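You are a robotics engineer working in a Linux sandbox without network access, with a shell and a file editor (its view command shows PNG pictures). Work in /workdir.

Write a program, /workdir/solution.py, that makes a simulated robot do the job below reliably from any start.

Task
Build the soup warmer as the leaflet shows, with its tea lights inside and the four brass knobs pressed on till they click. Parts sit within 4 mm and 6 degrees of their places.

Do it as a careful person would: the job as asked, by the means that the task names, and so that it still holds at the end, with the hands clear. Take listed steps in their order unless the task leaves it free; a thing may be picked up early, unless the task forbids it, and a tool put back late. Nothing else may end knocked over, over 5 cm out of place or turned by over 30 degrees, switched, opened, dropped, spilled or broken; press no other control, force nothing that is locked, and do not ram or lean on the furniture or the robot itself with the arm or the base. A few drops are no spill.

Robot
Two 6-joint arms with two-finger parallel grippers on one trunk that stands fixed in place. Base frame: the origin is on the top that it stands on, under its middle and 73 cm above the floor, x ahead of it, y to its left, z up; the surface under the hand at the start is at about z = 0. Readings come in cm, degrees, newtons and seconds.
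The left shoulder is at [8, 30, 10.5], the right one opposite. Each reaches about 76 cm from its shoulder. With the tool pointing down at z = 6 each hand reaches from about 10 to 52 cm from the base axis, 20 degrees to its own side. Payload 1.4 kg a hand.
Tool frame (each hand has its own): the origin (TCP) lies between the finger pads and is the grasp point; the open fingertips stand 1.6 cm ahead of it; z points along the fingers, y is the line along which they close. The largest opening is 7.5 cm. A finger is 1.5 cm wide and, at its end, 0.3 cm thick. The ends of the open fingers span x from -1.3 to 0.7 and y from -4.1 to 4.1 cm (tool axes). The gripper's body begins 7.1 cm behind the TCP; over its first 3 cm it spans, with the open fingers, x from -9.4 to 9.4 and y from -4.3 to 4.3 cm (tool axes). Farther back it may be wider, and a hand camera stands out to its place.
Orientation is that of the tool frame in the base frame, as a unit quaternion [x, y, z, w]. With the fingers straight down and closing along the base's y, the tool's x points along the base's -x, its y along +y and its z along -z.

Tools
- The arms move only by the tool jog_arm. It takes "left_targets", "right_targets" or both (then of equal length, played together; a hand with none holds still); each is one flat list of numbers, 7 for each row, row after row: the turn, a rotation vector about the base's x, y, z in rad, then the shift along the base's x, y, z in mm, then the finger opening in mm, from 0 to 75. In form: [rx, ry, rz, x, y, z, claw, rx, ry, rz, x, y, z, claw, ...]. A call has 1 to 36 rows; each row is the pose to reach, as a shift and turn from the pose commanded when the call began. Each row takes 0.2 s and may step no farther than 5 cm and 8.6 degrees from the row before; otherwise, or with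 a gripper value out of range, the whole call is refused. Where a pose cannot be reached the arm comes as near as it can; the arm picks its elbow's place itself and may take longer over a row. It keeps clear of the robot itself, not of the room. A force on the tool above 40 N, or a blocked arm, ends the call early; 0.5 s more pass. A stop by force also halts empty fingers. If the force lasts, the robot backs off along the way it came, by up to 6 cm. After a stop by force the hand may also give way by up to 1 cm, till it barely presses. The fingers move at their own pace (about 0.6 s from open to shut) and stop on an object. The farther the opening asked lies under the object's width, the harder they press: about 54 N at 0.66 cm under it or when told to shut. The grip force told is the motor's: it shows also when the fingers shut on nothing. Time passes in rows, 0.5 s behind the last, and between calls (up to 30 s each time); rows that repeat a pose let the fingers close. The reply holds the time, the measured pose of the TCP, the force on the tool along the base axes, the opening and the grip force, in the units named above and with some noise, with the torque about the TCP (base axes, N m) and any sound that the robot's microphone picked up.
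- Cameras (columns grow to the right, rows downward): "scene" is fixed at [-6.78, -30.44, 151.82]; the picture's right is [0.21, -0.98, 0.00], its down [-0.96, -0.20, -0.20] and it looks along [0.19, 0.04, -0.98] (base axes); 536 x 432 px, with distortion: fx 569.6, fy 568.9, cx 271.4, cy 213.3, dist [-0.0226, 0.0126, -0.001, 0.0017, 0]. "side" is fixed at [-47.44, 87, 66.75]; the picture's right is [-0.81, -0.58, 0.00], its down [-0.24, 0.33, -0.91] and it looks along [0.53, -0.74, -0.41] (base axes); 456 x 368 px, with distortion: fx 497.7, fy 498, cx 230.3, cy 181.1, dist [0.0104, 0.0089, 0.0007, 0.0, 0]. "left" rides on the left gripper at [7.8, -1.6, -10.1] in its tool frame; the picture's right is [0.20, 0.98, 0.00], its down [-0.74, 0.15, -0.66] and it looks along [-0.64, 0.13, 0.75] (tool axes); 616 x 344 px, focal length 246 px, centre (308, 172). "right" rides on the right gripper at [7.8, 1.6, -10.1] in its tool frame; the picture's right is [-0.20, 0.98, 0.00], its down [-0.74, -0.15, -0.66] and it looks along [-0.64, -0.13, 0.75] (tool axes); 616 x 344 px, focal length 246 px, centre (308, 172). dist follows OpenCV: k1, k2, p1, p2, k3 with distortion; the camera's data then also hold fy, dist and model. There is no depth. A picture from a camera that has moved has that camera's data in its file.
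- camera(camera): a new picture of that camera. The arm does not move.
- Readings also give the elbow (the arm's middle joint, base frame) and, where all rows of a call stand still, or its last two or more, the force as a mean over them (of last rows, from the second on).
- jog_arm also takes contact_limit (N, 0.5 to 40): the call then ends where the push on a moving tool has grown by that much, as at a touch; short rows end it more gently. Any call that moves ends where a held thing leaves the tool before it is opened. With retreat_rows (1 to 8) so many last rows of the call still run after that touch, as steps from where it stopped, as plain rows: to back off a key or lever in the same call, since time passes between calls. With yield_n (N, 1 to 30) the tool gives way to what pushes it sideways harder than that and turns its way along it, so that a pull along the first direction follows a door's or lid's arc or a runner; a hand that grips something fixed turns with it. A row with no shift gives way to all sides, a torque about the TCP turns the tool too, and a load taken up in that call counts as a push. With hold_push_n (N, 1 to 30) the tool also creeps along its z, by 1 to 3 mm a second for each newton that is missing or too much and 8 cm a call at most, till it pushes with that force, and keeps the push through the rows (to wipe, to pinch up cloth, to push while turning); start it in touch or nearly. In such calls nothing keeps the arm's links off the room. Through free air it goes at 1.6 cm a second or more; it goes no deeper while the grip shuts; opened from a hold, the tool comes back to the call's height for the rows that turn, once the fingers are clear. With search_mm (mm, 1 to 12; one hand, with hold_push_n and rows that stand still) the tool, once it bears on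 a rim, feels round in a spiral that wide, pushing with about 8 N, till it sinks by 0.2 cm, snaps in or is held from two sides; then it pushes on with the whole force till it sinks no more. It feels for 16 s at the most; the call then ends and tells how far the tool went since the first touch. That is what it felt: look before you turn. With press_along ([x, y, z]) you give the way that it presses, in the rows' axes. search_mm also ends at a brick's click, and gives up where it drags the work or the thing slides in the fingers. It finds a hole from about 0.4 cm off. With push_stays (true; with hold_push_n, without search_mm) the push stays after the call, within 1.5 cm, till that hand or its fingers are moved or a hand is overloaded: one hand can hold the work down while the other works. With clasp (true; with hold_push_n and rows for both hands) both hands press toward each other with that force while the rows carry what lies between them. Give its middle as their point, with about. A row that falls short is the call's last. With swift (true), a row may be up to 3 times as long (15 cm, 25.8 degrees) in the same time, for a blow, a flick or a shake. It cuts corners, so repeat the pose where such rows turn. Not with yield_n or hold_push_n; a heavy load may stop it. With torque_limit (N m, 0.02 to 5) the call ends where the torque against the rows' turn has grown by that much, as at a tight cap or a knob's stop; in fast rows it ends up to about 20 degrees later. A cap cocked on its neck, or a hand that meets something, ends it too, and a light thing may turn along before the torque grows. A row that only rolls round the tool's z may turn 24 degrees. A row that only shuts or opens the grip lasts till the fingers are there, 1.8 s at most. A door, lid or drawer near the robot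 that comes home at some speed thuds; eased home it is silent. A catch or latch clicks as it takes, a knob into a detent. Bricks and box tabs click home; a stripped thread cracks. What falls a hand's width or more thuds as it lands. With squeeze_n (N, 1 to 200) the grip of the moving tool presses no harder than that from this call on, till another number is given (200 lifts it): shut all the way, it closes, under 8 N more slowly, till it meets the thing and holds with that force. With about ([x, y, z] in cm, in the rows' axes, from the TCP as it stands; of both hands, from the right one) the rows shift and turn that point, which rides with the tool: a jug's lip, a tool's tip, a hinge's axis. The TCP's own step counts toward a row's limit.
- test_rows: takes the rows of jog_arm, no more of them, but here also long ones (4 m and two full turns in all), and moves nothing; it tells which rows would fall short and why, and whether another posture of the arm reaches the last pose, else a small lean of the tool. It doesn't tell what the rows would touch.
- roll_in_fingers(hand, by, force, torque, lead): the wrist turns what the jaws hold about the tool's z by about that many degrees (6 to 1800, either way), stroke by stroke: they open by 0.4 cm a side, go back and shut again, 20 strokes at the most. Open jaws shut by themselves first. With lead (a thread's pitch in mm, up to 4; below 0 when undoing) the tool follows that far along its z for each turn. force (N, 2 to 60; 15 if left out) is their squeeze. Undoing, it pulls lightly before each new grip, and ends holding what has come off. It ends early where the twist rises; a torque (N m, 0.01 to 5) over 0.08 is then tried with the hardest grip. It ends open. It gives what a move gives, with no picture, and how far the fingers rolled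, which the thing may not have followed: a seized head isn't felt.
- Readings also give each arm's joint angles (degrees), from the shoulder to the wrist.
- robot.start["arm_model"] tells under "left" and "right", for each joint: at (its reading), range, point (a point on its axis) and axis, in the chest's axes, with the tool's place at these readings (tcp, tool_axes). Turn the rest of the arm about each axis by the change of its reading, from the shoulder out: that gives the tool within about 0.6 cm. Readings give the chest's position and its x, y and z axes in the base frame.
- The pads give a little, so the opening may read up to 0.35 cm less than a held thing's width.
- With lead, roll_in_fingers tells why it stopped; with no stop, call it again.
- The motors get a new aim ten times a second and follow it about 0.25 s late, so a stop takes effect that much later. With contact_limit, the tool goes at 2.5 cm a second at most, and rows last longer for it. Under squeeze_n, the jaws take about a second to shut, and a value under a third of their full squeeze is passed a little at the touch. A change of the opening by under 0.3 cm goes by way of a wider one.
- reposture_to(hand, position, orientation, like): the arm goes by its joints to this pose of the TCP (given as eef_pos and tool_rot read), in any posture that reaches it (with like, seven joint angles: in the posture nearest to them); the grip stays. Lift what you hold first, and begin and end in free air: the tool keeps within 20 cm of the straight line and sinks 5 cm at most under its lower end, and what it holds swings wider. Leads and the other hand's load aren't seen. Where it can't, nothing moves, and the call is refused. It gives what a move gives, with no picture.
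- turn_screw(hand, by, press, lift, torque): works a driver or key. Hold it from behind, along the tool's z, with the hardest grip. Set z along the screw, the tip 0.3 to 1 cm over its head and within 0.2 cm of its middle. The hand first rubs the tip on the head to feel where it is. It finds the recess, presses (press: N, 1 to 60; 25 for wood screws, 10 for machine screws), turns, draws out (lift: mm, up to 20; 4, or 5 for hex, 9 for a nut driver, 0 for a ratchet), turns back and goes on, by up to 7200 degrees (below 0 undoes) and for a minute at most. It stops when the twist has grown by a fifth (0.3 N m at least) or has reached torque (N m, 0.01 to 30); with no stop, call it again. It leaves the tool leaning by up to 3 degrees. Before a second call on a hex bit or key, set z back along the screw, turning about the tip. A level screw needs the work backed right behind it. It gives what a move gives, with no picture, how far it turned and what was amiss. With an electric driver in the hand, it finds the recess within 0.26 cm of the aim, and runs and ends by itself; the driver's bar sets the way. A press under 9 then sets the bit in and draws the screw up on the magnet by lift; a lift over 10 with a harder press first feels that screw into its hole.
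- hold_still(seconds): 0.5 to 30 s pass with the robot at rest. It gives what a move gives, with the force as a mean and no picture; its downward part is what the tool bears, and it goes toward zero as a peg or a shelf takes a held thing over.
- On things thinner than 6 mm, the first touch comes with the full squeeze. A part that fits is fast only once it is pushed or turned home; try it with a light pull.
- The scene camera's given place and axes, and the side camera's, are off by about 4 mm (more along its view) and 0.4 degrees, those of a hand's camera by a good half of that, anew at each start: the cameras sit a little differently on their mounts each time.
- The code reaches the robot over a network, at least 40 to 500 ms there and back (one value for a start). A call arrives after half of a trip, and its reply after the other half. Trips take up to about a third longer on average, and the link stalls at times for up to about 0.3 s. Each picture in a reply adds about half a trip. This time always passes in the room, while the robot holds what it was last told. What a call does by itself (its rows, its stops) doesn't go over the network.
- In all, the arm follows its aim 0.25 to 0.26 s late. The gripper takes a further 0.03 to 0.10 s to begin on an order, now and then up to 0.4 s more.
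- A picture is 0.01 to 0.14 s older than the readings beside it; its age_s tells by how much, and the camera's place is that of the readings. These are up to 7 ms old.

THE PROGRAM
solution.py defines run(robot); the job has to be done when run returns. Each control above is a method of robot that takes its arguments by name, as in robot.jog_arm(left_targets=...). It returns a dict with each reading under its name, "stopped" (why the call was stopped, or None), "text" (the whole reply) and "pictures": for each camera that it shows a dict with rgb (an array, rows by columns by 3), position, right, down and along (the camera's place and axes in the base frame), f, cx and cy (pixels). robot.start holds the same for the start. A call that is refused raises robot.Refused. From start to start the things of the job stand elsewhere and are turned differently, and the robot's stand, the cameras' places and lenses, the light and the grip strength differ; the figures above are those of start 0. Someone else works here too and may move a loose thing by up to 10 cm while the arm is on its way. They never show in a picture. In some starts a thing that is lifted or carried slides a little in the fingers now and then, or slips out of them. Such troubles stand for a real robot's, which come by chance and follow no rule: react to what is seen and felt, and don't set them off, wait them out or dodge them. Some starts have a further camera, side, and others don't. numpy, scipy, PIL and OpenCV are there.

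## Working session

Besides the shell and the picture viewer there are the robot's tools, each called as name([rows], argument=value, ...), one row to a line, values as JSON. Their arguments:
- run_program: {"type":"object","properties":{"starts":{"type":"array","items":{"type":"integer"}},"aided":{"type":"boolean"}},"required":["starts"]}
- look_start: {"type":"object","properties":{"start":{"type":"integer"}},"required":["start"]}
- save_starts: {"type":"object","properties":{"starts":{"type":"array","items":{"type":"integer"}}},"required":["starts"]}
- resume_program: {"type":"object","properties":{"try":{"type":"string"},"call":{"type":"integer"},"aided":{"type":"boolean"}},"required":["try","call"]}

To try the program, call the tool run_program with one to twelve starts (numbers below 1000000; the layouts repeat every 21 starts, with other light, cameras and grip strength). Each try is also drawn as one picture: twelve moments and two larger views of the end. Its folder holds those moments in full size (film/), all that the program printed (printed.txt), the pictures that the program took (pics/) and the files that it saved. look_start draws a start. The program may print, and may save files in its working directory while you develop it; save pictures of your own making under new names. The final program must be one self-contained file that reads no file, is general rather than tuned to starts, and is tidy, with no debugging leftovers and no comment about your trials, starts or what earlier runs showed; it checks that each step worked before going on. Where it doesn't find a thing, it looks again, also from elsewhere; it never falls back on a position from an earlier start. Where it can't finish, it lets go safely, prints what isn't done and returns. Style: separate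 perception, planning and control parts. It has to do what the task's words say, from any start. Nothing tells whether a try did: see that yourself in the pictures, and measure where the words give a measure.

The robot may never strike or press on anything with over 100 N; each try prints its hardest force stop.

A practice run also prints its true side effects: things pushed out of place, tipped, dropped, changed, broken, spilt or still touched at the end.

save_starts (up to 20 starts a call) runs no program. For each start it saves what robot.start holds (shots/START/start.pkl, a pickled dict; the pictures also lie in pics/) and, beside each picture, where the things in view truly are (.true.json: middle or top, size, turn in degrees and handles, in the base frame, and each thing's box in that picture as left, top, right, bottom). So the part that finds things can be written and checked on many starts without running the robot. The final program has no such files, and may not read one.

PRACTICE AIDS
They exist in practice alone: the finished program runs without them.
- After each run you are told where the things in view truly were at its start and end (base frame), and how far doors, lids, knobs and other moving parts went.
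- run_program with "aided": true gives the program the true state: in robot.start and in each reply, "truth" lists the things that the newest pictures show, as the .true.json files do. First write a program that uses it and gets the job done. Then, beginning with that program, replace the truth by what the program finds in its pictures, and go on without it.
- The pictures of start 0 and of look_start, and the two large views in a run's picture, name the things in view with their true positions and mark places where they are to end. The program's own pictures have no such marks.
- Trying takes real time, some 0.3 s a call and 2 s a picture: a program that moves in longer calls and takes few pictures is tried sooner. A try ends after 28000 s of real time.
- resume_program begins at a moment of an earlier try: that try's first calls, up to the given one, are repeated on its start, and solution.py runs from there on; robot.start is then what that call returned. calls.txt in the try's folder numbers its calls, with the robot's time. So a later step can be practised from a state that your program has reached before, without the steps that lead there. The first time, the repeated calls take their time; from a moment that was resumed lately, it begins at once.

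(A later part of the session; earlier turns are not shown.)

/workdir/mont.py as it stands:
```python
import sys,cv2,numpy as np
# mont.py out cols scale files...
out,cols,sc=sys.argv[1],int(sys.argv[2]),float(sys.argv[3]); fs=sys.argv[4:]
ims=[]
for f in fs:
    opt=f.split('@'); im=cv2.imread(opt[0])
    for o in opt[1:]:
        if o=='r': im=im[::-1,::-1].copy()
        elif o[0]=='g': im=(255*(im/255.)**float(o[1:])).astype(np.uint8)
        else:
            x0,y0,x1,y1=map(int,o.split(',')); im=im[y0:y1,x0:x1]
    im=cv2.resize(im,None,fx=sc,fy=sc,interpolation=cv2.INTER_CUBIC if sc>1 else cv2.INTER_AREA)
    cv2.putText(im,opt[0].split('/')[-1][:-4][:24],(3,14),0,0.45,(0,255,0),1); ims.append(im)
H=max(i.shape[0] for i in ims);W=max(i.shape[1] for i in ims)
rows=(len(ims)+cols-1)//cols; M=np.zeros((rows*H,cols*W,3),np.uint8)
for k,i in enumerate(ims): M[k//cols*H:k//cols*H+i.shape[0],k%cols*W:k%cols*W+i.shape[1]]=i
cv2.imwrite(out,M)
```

View /workdir/v/a.png

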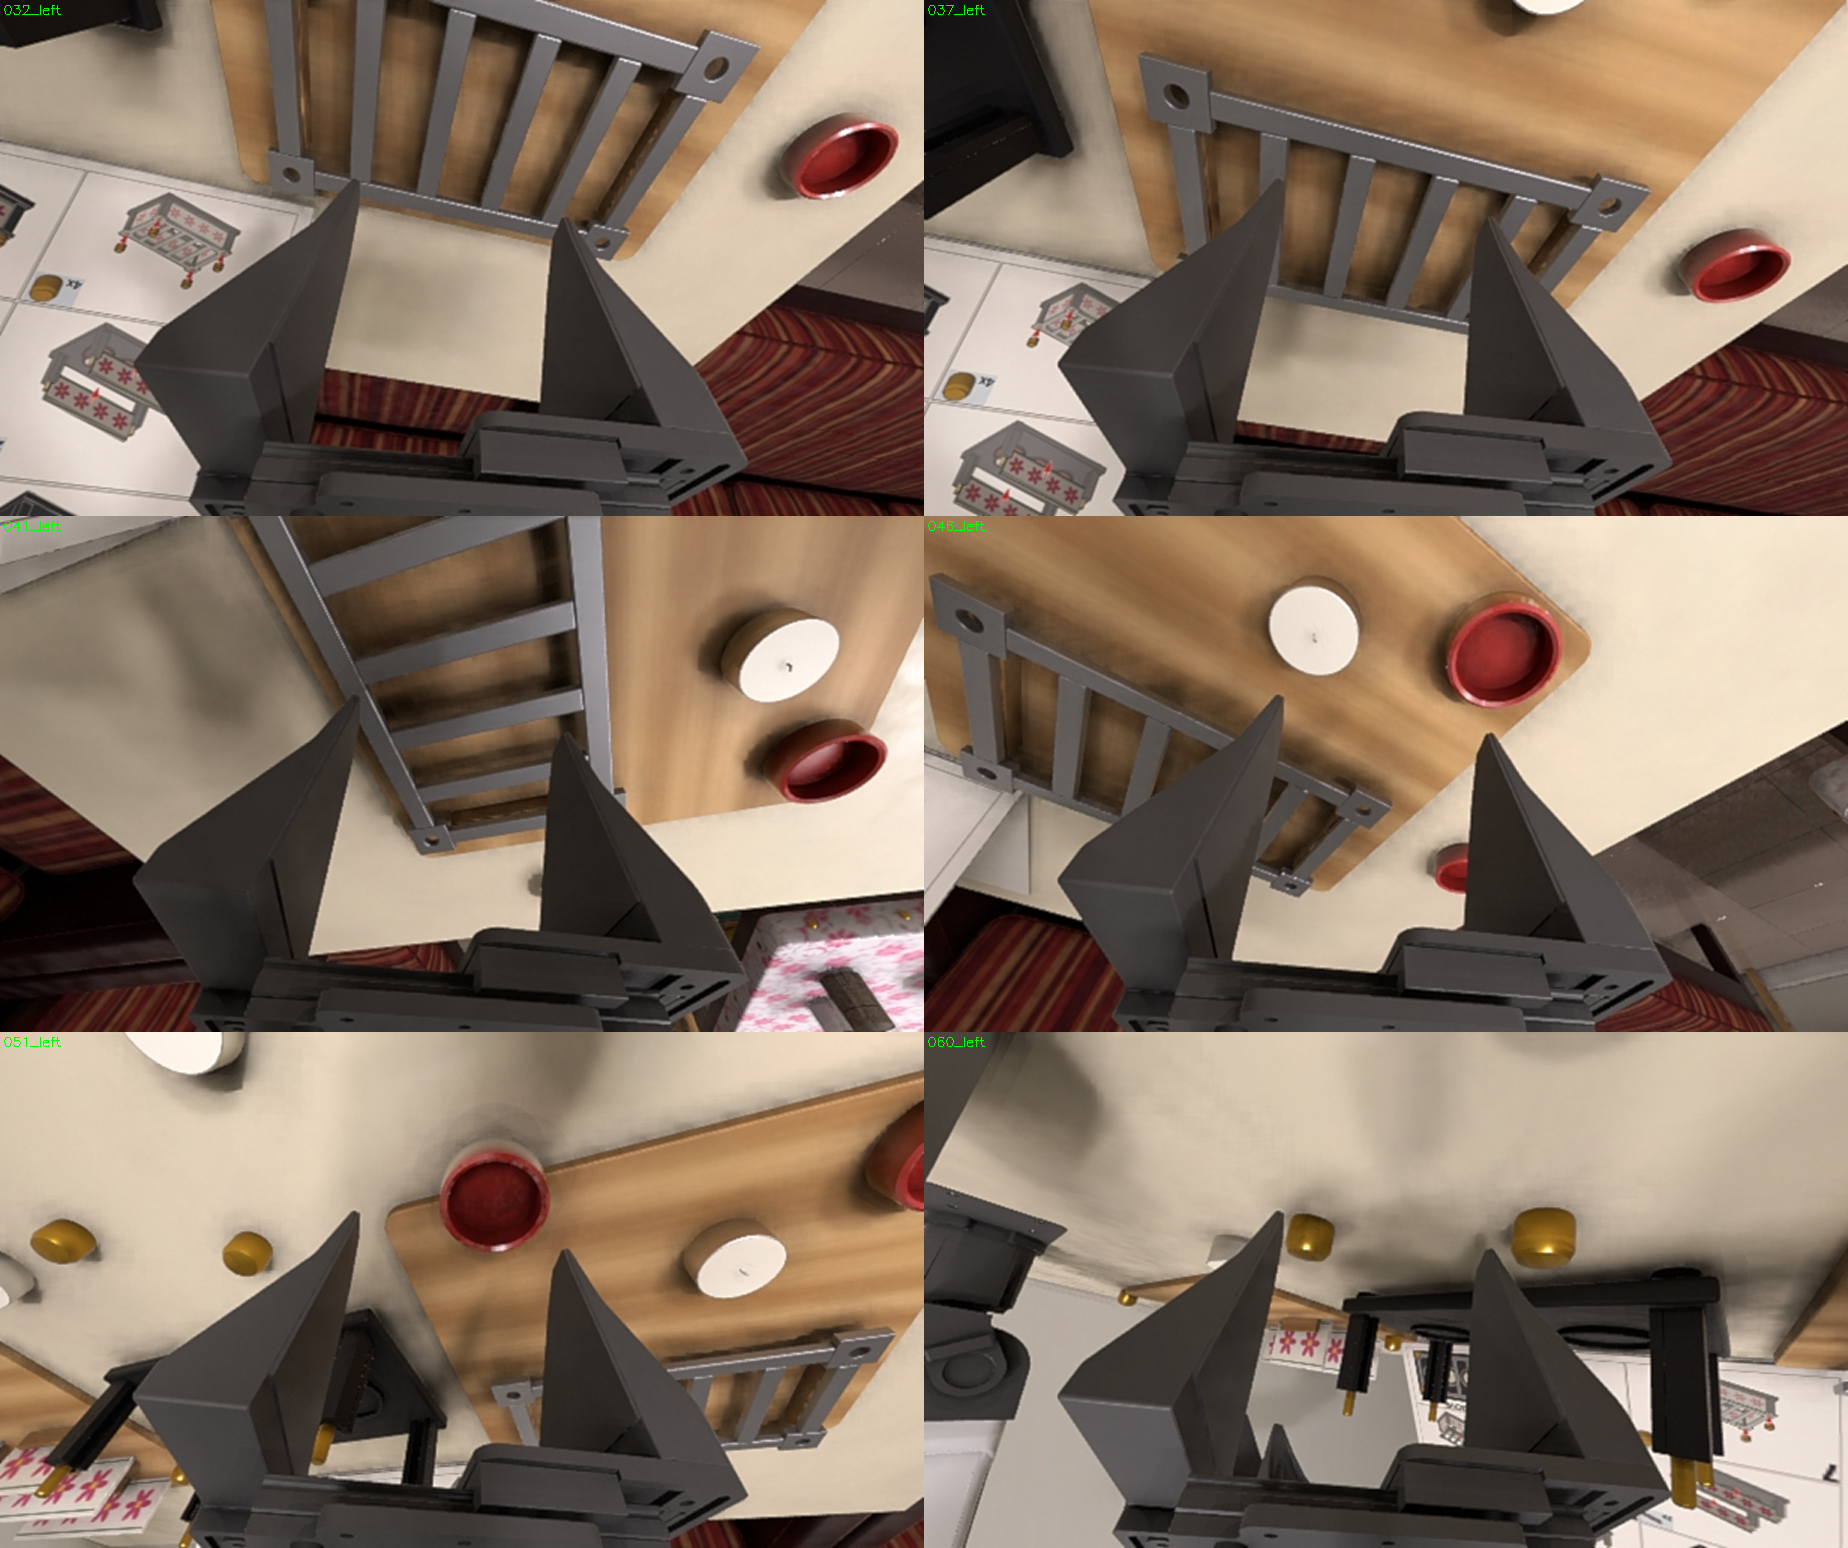

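View /workdir/v/b.png

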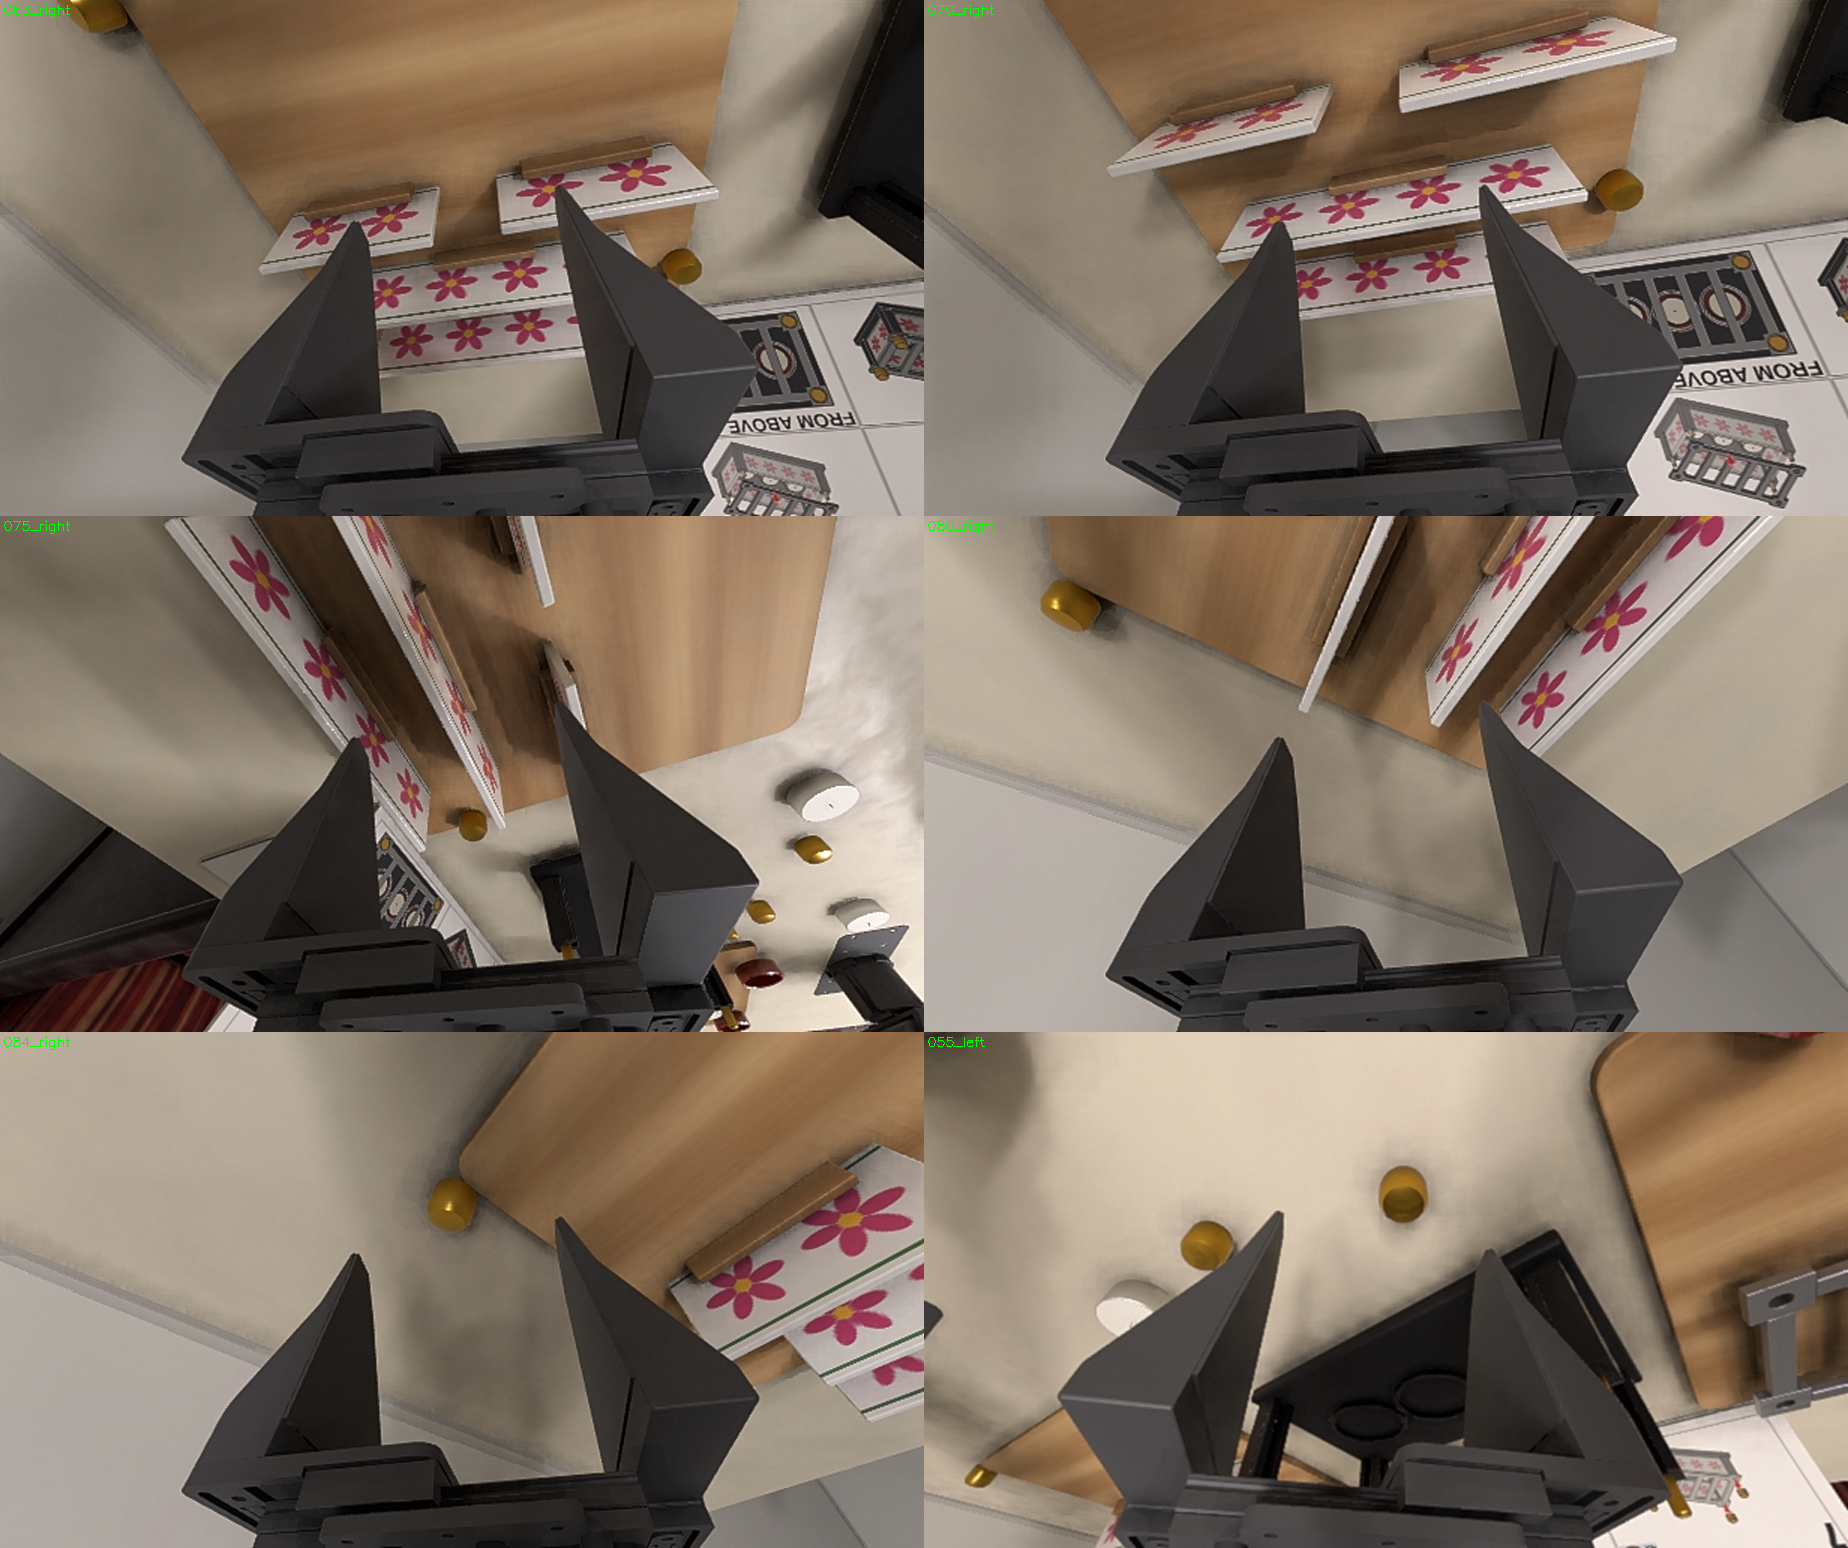

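```bash
cd /workdir; P=runs/006_start2/pics; python3 mont.py v/a.png 3 4.5 $P/008_left.png@g0.45@440,10,570,95 $P/010_left.png@g0.45@470,0,600,85 $P/010_left.png@g0.45@120,85,250,170 $P/013_left.png@g0.45@180,0,310,85 $P/013_left.png@g0.45@350,10,480,95 $P/019_left.png@g0.45@260,120,390,205 $P/060_left.png@g0.45@430,150,560,235 $P/060_left.png@g0.45@430,240,560,325 $P/022_left.png@g0.45@260,55,390,140
```

```text
(no output)
```

View /workdir/v/a.png

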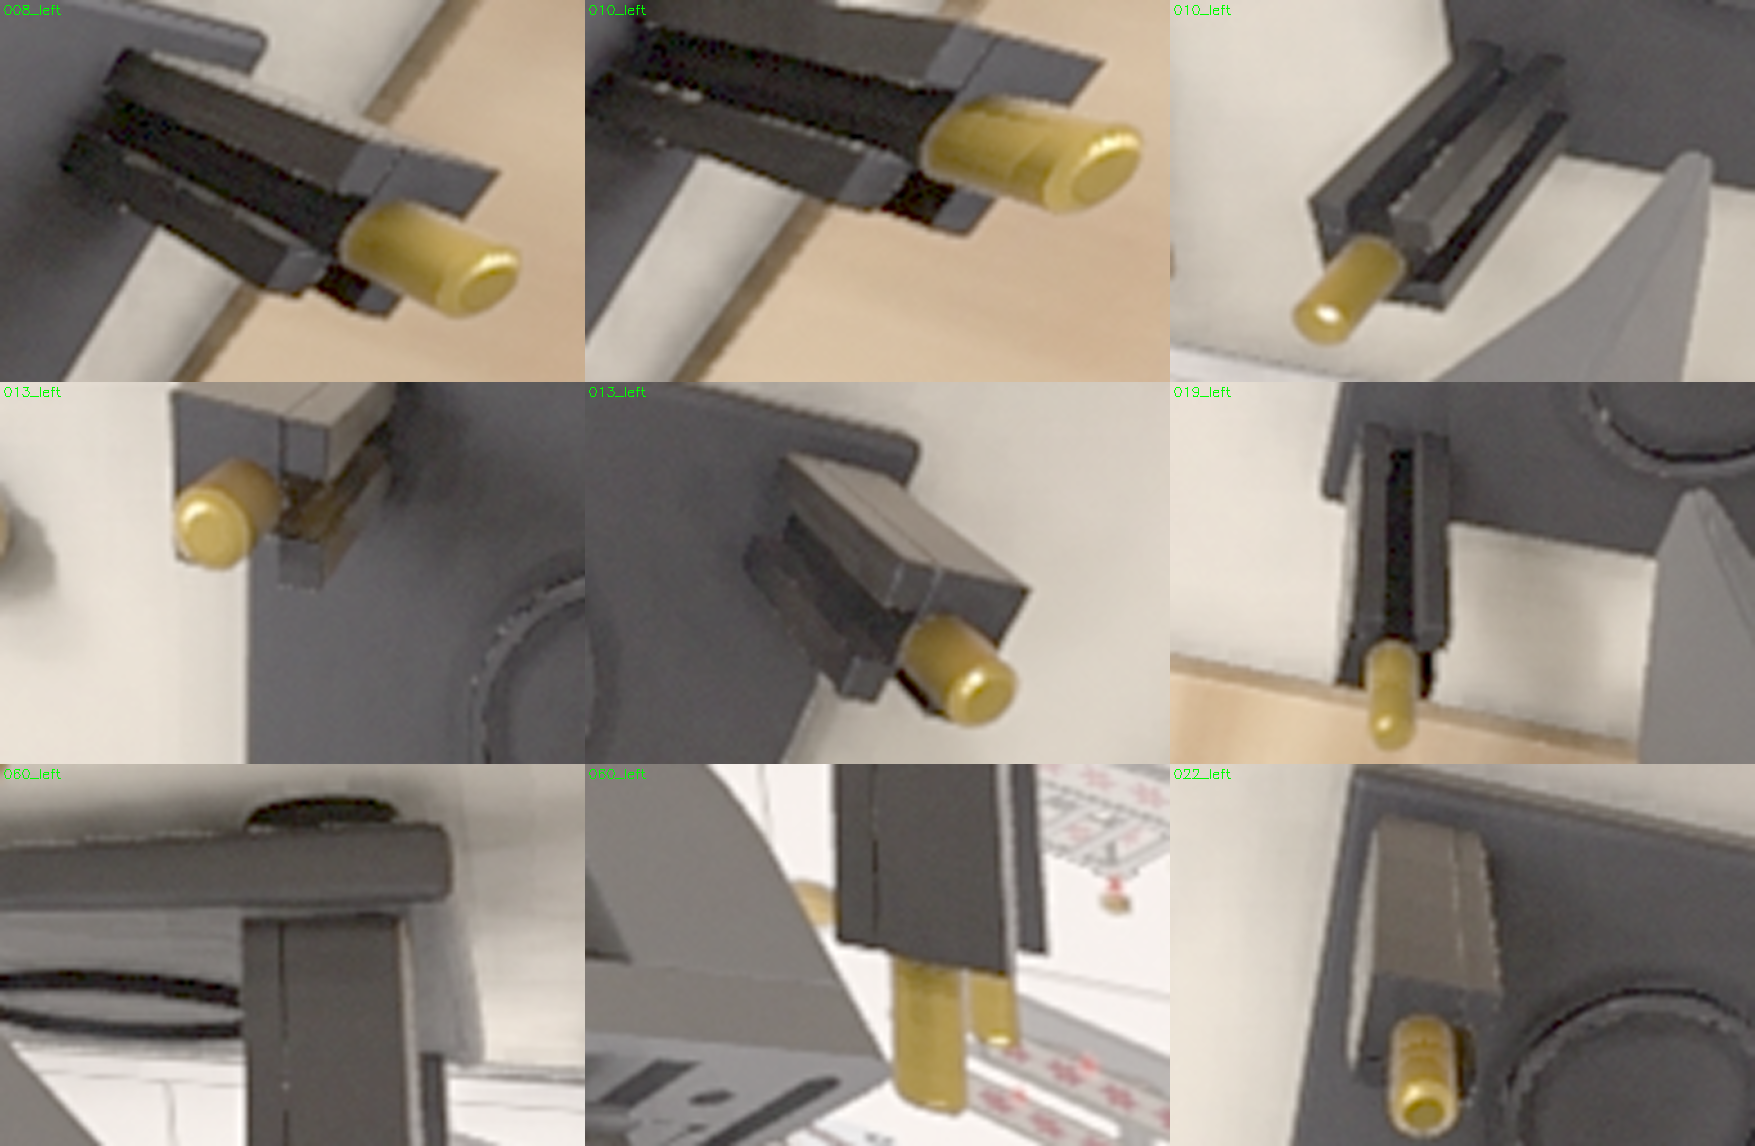

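```bash
cd /workdir; cat > grid.py <<'E'
import cv2,numpy as np
def crop(im,box,sc,g=0.6,step=20):
    x0,y0,x1,y1=box
    c=cv2.resize((255*(im[y0:y1,x0:x1]/255.)**g).astype(np.uint8),None,fx=sc,fy=sc,interpolation=cv2.INTER_CUBIC)
    if step:
      for x in range((x0//step+1)*step,x1,step):
        X=int((x-x0+.5)*sc); cv2.line(c,(X,0),(X,8),(0,255,0),1); cv2.putText(c,str(x),(X-12,20),0,0.38,(0,160,0),1)
        for y in range((y0//step+1)*step,y1,step): cv2.circle(c,(X,int((y-y0+.5)*sc)),1,(0,255,0),-1)
      for y in range((y0//step+1)*step,y1,step):
        Y=int((y-y0+.5)*sc); cv2.putText(c,str(y),(0,Y+4),0,0.38,(0,160,0),1)
    return c
E
python3 - <<'E'
import cv2,numpy as np,pickle
from grid import crop
P='runs/006_start2/pics/'
a=crop(cv2.imread(P+'102_left.png'),(70,110,520,344),3.2)
b=crop(cv2.imread(P+'093_left.png'),(70,110,520,344),3.2)
cv2.imwrite('v/a.png',np.vstack([b,a]))
from scipy.spatial.transform import Rotation as Rot
L=pickle.load(open('runs/006_start2/log.pkl','rb'))
for h in ['left','right']:
    Ts=[]
    for l in L:
        if h in l['pictures']:
            p=l['pictures'][h]; R=Rot.from_quat(l[h+'_tool_rot']).as_matrix()
            Ts.append(np.r_[R.T@(p['position']-l[h+'_eef_pos']),(R.T@np.array([p['right'],p['down'],p['along']]).T).T.ravel()])
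    print(h,np.round(np.mean(Ts,0),4),np.round(np.std(Ts,0),3))
print([l['left_grip_width'] for l in L[-11:]], p['f'], p.keys())
E
```

```text
left [ 7.8124e+00 -1.6811e+00 -9.9934e+00  2.0410e-01  9.7890e-01 -4.0000e-04
 -7.3820e-01  1.5370e-01 -6.5680e-01 -6.4300e-01  1.3440e-01  7.5400e-01] [0.086 0.039 0.019 0.001 0.    0.001 0.001 0.001 0.001 0.001 0.001 0.001]
right [ 7.76550e+00  1.59440e+00 -1.01573e+01 -2.01400e-01  9.79500e-01
 -3.00000e-04 -7.38700e-01 -1.52100e-01 -6.56700e-01 -6.43300e-01
 -1.31900e-01  7.54200e-01] [0.025 0.027 0.019 0.001 0.    0.001 0.001 0.001 0.001 0.001 0.001 0.001]
[7.48, 7.48, 7.48, 7.48, 0.0, 0.0, 0.0, 0.0, 4.01, 4.01, 4.01] 246.1 dict_keys(['position', 'right', 'down', 'along', 'f', 'cx', 'cy', 'age_s', 'rgb'])
```

View /workdir/v/a.png

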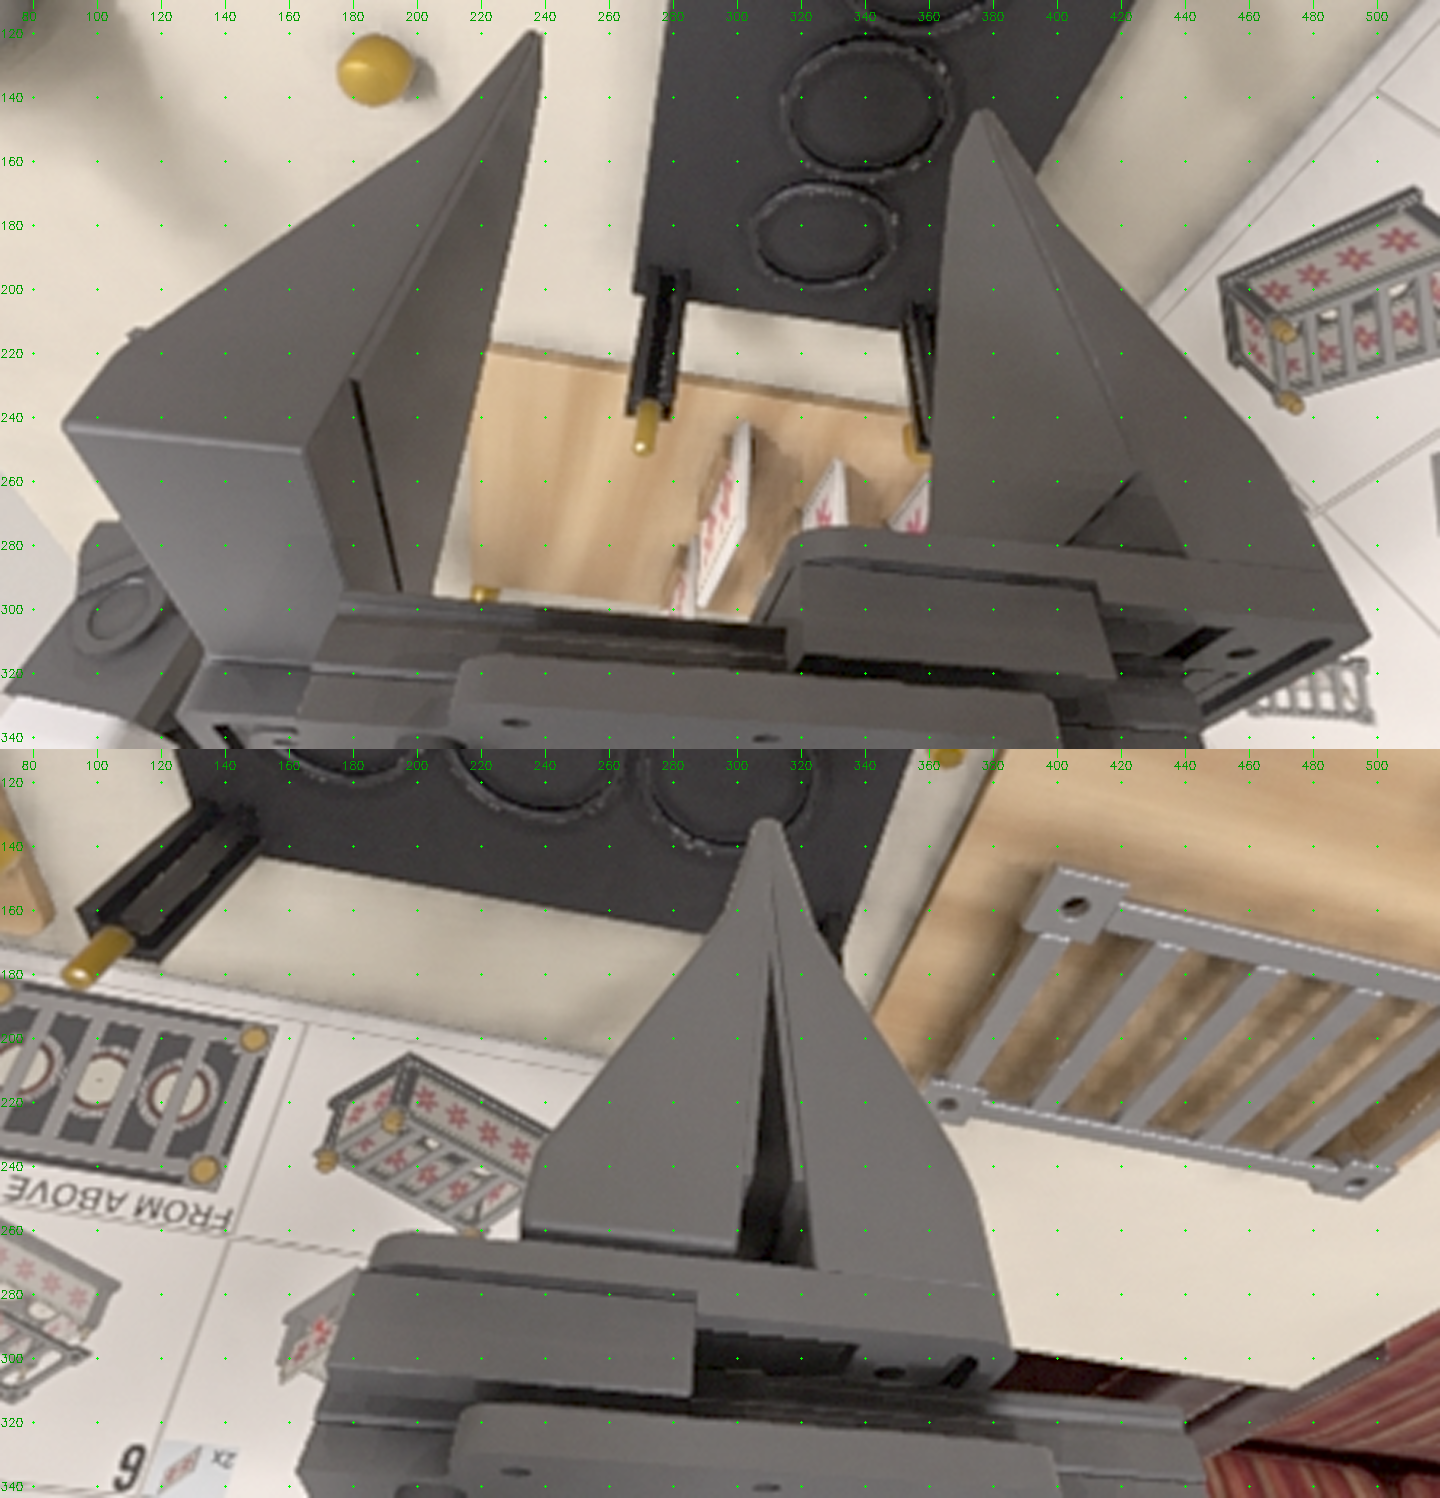

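```bash
cd /workdir; python3 - <<'E'
import cv2,numpy as np,pickle
from scipy.spatial.transform import Rotation as Rot
np.set_printoptions(precision=2,suppress=True,linewidth=160)
c=np.array([7.8,-1.65,-10.05]);R=np.array([[.2041,.9789,-.0004],[-.7382,.1537,-.6568],[-.643,.1344,.754]]).T
def ray(p): return R@np.array([(p[0]-308)/246.1,(p[1]-172)/246.1,1])
def tri(a,b,s):
    # point X when shut; X+s*3.74*y when open
    A=np.c_[ray(a),-ray(b)]; t,res,_,_=np.linalg.lstsq(A,np.array([0,s*3.74,0]),rcond=None)
    return c+t[1]*ray(b),np.sqrt(res)
for n,a,b,s in [('tip',(237,119),(308,131.5),-1),('knee',(206,151),(296,162),-1),('bulge',(108,221),(238,236),-1),('base out',(89,243),(233,258),-1),('base in',(164,250),(301,262),-1),('tip',(377,143.5),(311,132),1),('knee',(404,180),(323,167),1),('bulge',(462,246),(373,244),1),('out',(498,308),(386,299),1),('slider',(320,275),(190,262),1),('sl2',(412,292),(287,279),1),('pad',(424,256),(321,244),1)]:
    print(n,*tri(a,b,s))
for h in ['left','right']:
  out=[]
  for s in range(0,24,2):
    d=pickle.load(open(f'shots/{s}/start.pkl','rb')); p=d['pictures'][h]; Rt=Rot.from_quat(d[h+'_tool_rot']).as_matrix()
    Rc=Rt.T@np.array([p['right'],p['down'],p['along']]).T
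    print(h,s,Rt.T@(p['position']-d[h+'_eef_pos']),np.degrees(Rot.from_matrix(Rc).as_rotvec()),p['f'],p['cx'],p['cy'],'dist' in p)
ims=[]
from grid import crop
for s in range(12):
    d=pickle.load(open(f'shots/{s}/start.pkl','rb')); im=d['pictures']['left']['rgb'][:,:,::-1]
    ims.append(np.hstack([crop(im,(215,100,260,150),3,1,20),crop(im,(355,120,400,170),3,1,20)]))
cv2.imwrite('v/a.png',np.vstack([np.hstack(ims[i:i+4]) for i in (0,4,8)]))
E
```

```text
tip [ 0.92 -0.21  1.33] [0.01]
knee [ 1.18 -0.8  -1.76] [0.14]
bulge [ 0.92 -2.45 -5.55] [0.]
base out [ 1.04 -2.42 -6.37] [0.]
base in [ 1.24 -0.49 -6.38] [0.06]
tip [ 0.96 -0.06  1.26] [0.02]
knee [ 1.32  0.36 -1.97] [0.]
bulge [ 0.46  2.34 -4.93] [0.33]
out [ 0.92  2.11 -7.07] [0.03]
slider [ 0.84 -3.57 -6.51] [0.]
sl2 [ 1.13 -0.85 -6.87] [0.03]
pad [ 0.86  0.24 -5.45] [0.]
left 0 [ 7.92 -1.67 -9.97] [-34.52 -27.81  74.71] 246.1 308.0 172.0 False
left 2 [ 7.87 -1.73 -9.99] [-34.45 -27.95  74.6 ] 246.1 308.0 172.0 False
left 4 [  7.86  -1.69 -10.01] [-34.31 -28.    74.64] 246.1 308.0 172.0 False
left 6 [ 7.83 -1.72 -9.98] [-34.39 -28.03  74.69] 246.1 308.0 172.0 False
left 8 [ 7.85 -1.52 -9.99] [-34.33 -28.03  74.57] 246.1 308.0 172.0 False
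left 10 [ 7.76 -1.58 -9.98] [-34.49 -27.97  74.66] 246.1 308.0 172.0 False
left 12 [ 7.84 -1.55 -9.97] [-34.49 -28.02  74.69] 246.1 308.0 172.0 False
left 14 [ 7.76 -1.68 -9.96] [-34.28 -27.97  74.65] 246.1 308.0 172.0 False
left 16 [  7.9   -1.59 -10.01] [-34.38 -27.98  74.66] 246.1 308.0 172.0 False
left 18 [ 7.73 -1.54 -9.96] [-34.31 -28.02  74.65] 246.1 308.0 172.0 False
left 20 [ 7.74 -1.52 -9.98] [-34.25 -27.88  74.65] 246.1 308.0 172.0 False
left 22 [  7.8   -1.54 -10.  ] [-34.37 -28.06  74.64] 246.1 308.0 172.0 False
right 0 [  7.76   1.58 -10.17] [-29.53 -36.14  96.87] 246.1 308.0 172.0 False
right 2 [  7.79   1.62 -10.14] [-29.51 -36.33  96.7 ] 246.1 308.0 172.0 False
right 4 [  7.73   1.63 -10.15] [-29.33 -36.27  96.82] 246.1 308.0 172.0 False
right 6 [  7.75   1.64 -10.17] [-29.52 -36.27  96.81] 246.1 308.0 172.0 False
right 8 [  7.88   1.59 -10.12] [-29.54 -36.31  96.71] 246.1 308.0 172.0 False
right 10 [  7.86   1.67 -10.11] [-29.55 -36.36  96.76] 246.1 308.0 172.0 False
right 12 [  7.84   1.62 -10.11] [-29.5  -36.32  96.76] 246.1 308.0 172.0 False
right 14 [  7.8    1.66 -10.16] [-29.5  -36.17  96.82] 246.1 308.0 172.0 False
right 16 [  7.84   1.59 -10.12] [-29.47 -36.33  96.82] 246.1 308.0 172.0 False
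right 18 [  7.86   1.68 -10.15] [-29.53 -36.24  96.85] 246.1 308.0 172.0 False
right 20 [  7.86   1.62 -10.15] [-29.45 -36.28  96.7 ] 246.1 308.0 172.0 False
right 22 [  7.83   1.62 -10.13] [-29.48 -36.31  96.75] 246.1 308.0 172.0 False
```

View /workdir/v/a.png

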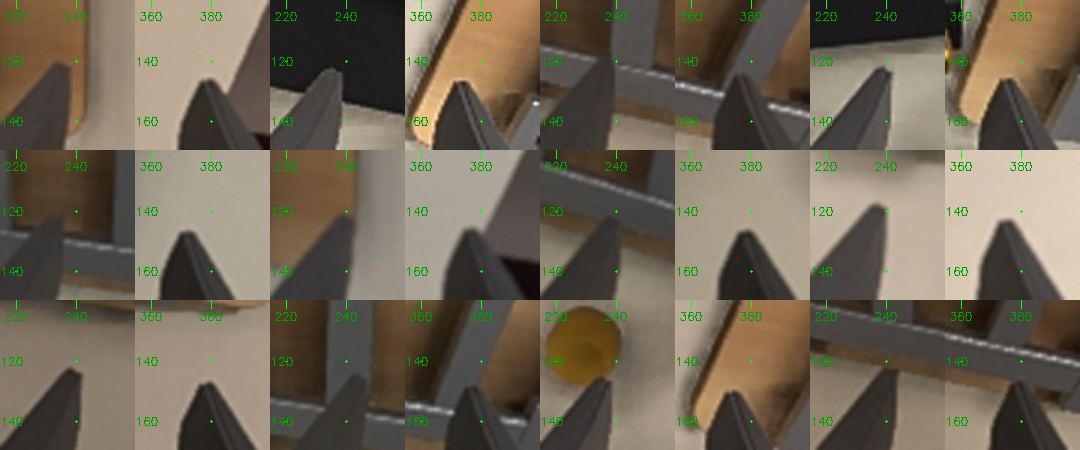

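```bash
cd /workdir; mkdir -p src; cat > src/10_geometry.py <<'E'
import itertools
import math

import cv2
import numpy as np
from scipy.optimize import linear_sum_assignment
from scipy.spatial.transform import Rotation

# =====================================================================================
# GEOMETRY: poses are 4 x 4 matrices, lengths are cm, angles are radians
# =====================================================================================

DEG = math.pi / 180
UP = np.array([0.0, 0.0, 1.0])
HANDS = ("left", "right")


def turn(vector):
    """Rotation matrix of a rotation vector."""
    return cv2.Rodrigues(np.asarray(vector, float))[0]


def turn_vector(rotation):
    """Rotation vector of a rotation matrix."""
    r = rotation
    axis = np.array([r[2, 1] - r[1, 2], r[0, 2] - r[2, 0], r[1, 0] - r[0, 1]]) / 2
    sine, cosine = math.sqrt(axis @ axis), (r[0, 0] + r[1, 1] + r[2, 2] - 1) / 2
    if cosine < -0.99:
        return Rotation.from_matrix(r).as_rotvec()
    return axis * (math.atan2(sine, cosine) / sine) if sine > 1e-9 else axis


def pose(place=(0, 0, 0), rotation=None, yaw=None):
    out = np.eye(4)
    out[:3, 3] = place
    if rotation is not None:
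        out[:3, :3] = rotation
    if yaw is not None:
        out[:3, :3] = turn([0, 0, yaw]) @ out[:3, :3]
    return out


def inverse(frame):
    return pose(-frame[:3, :3].T @ frame[:3, 3], frame[:3, :3].T)


def carry(frame, points):
    """Points given in a frame, expressed in that frame's parent."""
    return np.asarray(points) @ frame[:3, :3].T + frame[:3, 3]


def nudged(frame, step):
    """The frame shifted by step[:3] and turned by step[3:] about its origin, in its parent's axes."""
    return pose(frame[:3, 3] + step[:3], turn(step[3:]) @ frame[:3, :3])


def shifted(frame, shift):
    return pose(frame[:3, 3] + shift, frame[:3, :3])


def gap(start, end):
    """The step for which nudged(start, step) is end."""
    return np.r_[end[:3, 3] - start[:3, 3], turn_vector(end[:3, :3] @ start[:3, :3].T)]


def norm(vector):
    return float(np.linalg.norm(vector))


def unit(vectors):
    vectors = np.asarray(vectors, float)
    return vectors / np.maximum(np.linalg.norm(vectors, axis=-1, keepdims=True), 1e-9)


def wrap(angle, period=2 * math.pi):
    return (angle + period / 2) % period - period / 2


def yaw_of(frame):
    return math.atan2(frame[1, 0], frame[0, 0])


def tilt_of(frame):
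    """Angle between a frame's z and the vertical."""
    return math.acos(max(-1.0, min(1.0, frame[2, 2])))


def cross_matrix(v):
    return np.array([[0, -v[2], v[1]], [v[2], 0, -v[0]], [-v[1], v[0], 0]])


def tool_rotation(heading, pitch):
    """Fingers down, camera looking along heading, fingertips swung that way by pitch."""
    return turn([0, 0, heading]) @ turn([0, -pitch, 0]) @ np.diag([-1.0, 1.0, -1.0])

E
cat > dev_shape.py <<'E'
exec(open('/workdir/src/10_geometry.py').read())
import pickle
np.set_printoptions(precision=2,suppress=True,linewidth=170)
def cam_of(p): return pose(p['position'],Rotation.from_matrix(np.array([p['right'],p['down'],p['along']]).T).as_matrix())
E
python3 - <<'E'
exec(open('dev_shape.py').read())
c=np.array([7.81,-1.62,-9.98]);R=turn(np.radians([-34.39,-27.98,74.65]))
def ray(p): return R@np.array([(p[0]-308)/246.1,(p[1]-172)/246.1,1])
def onplane(p,y): r=ray(p); return c+r*(y-c[1])/r[1]
for p in [(237,119),(239,124),(238,140),(230,180),(222,220),(205,296)]: print(p,onplane(p,-3.85))
for p in [(377,143.5),(372,147),(368,158),(364,200),(361,250),(360,276)]: print(p,onplane(p,3.62))
# side view of the left gripper from the right camera
L=pickle.load(open('runs/006_start2/log.pkl','rb'))
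from grid import crop
ims=[]
for l in L[-11:]:
    if 'right' in l['pictures'] and abs(l['left_tool_rot'][0])<0.1 :
        p=l['pictures']['right']; Tt=pose(l['left_eef_pos'],Rotation.from_quat(l['left_tool_rot']).as_matrix()); M=inverse(cam_of(p))@Tt
        im=p['rgb'][:,:,::-1]; box=(280,70,480,300); sc=4; cr=crop(im,box,sc,0.5,0)
        y=-l['left_grip_width']/2
        for x in range(-10,11,2):
          for z in range(-24,3,2):
            P=carry(M,[x,y,z]); u=P[0]/P[2]*246.1+308; v=P[1]/P[2]*246.1+172
            cv2.circle(cr,(int((u-box[0]+.5)*sc),int((v-box[1]+.5)*sc)),3 if x==0 or z==0 else 1,(0,255,0) if x or z else (0,0,255),-1)
        ims.append(cr[::-1,::-1])
cv2.imwrite('v/a.png',np.hstack(ims))
E
```

```text
(237, 119) [ 1.14 -3.85  1.  ]
(239, 124) [ 0.54 -3.85  1.54]
(238, 140) [-0.39 -3.85  1.38]
(230, 180) [-1.7  -3.85 -0.46]
(222, 220) [-2.92 -3.85 -2.16]
(205, 296) [-4.54 -3.85 -5.24]
(377, 143.5) [1.09 3.62 1.16]
(372, 147) [0.56 3.62 1.55]
(368, 158) [-0.14  3.62  1.42]
(364, 200) [-1.73  3.62 -0.47]
(361, 250) [-3.3   3.62 -2.71]
(360, 276) [-3.98  3.62 -3.83]
```

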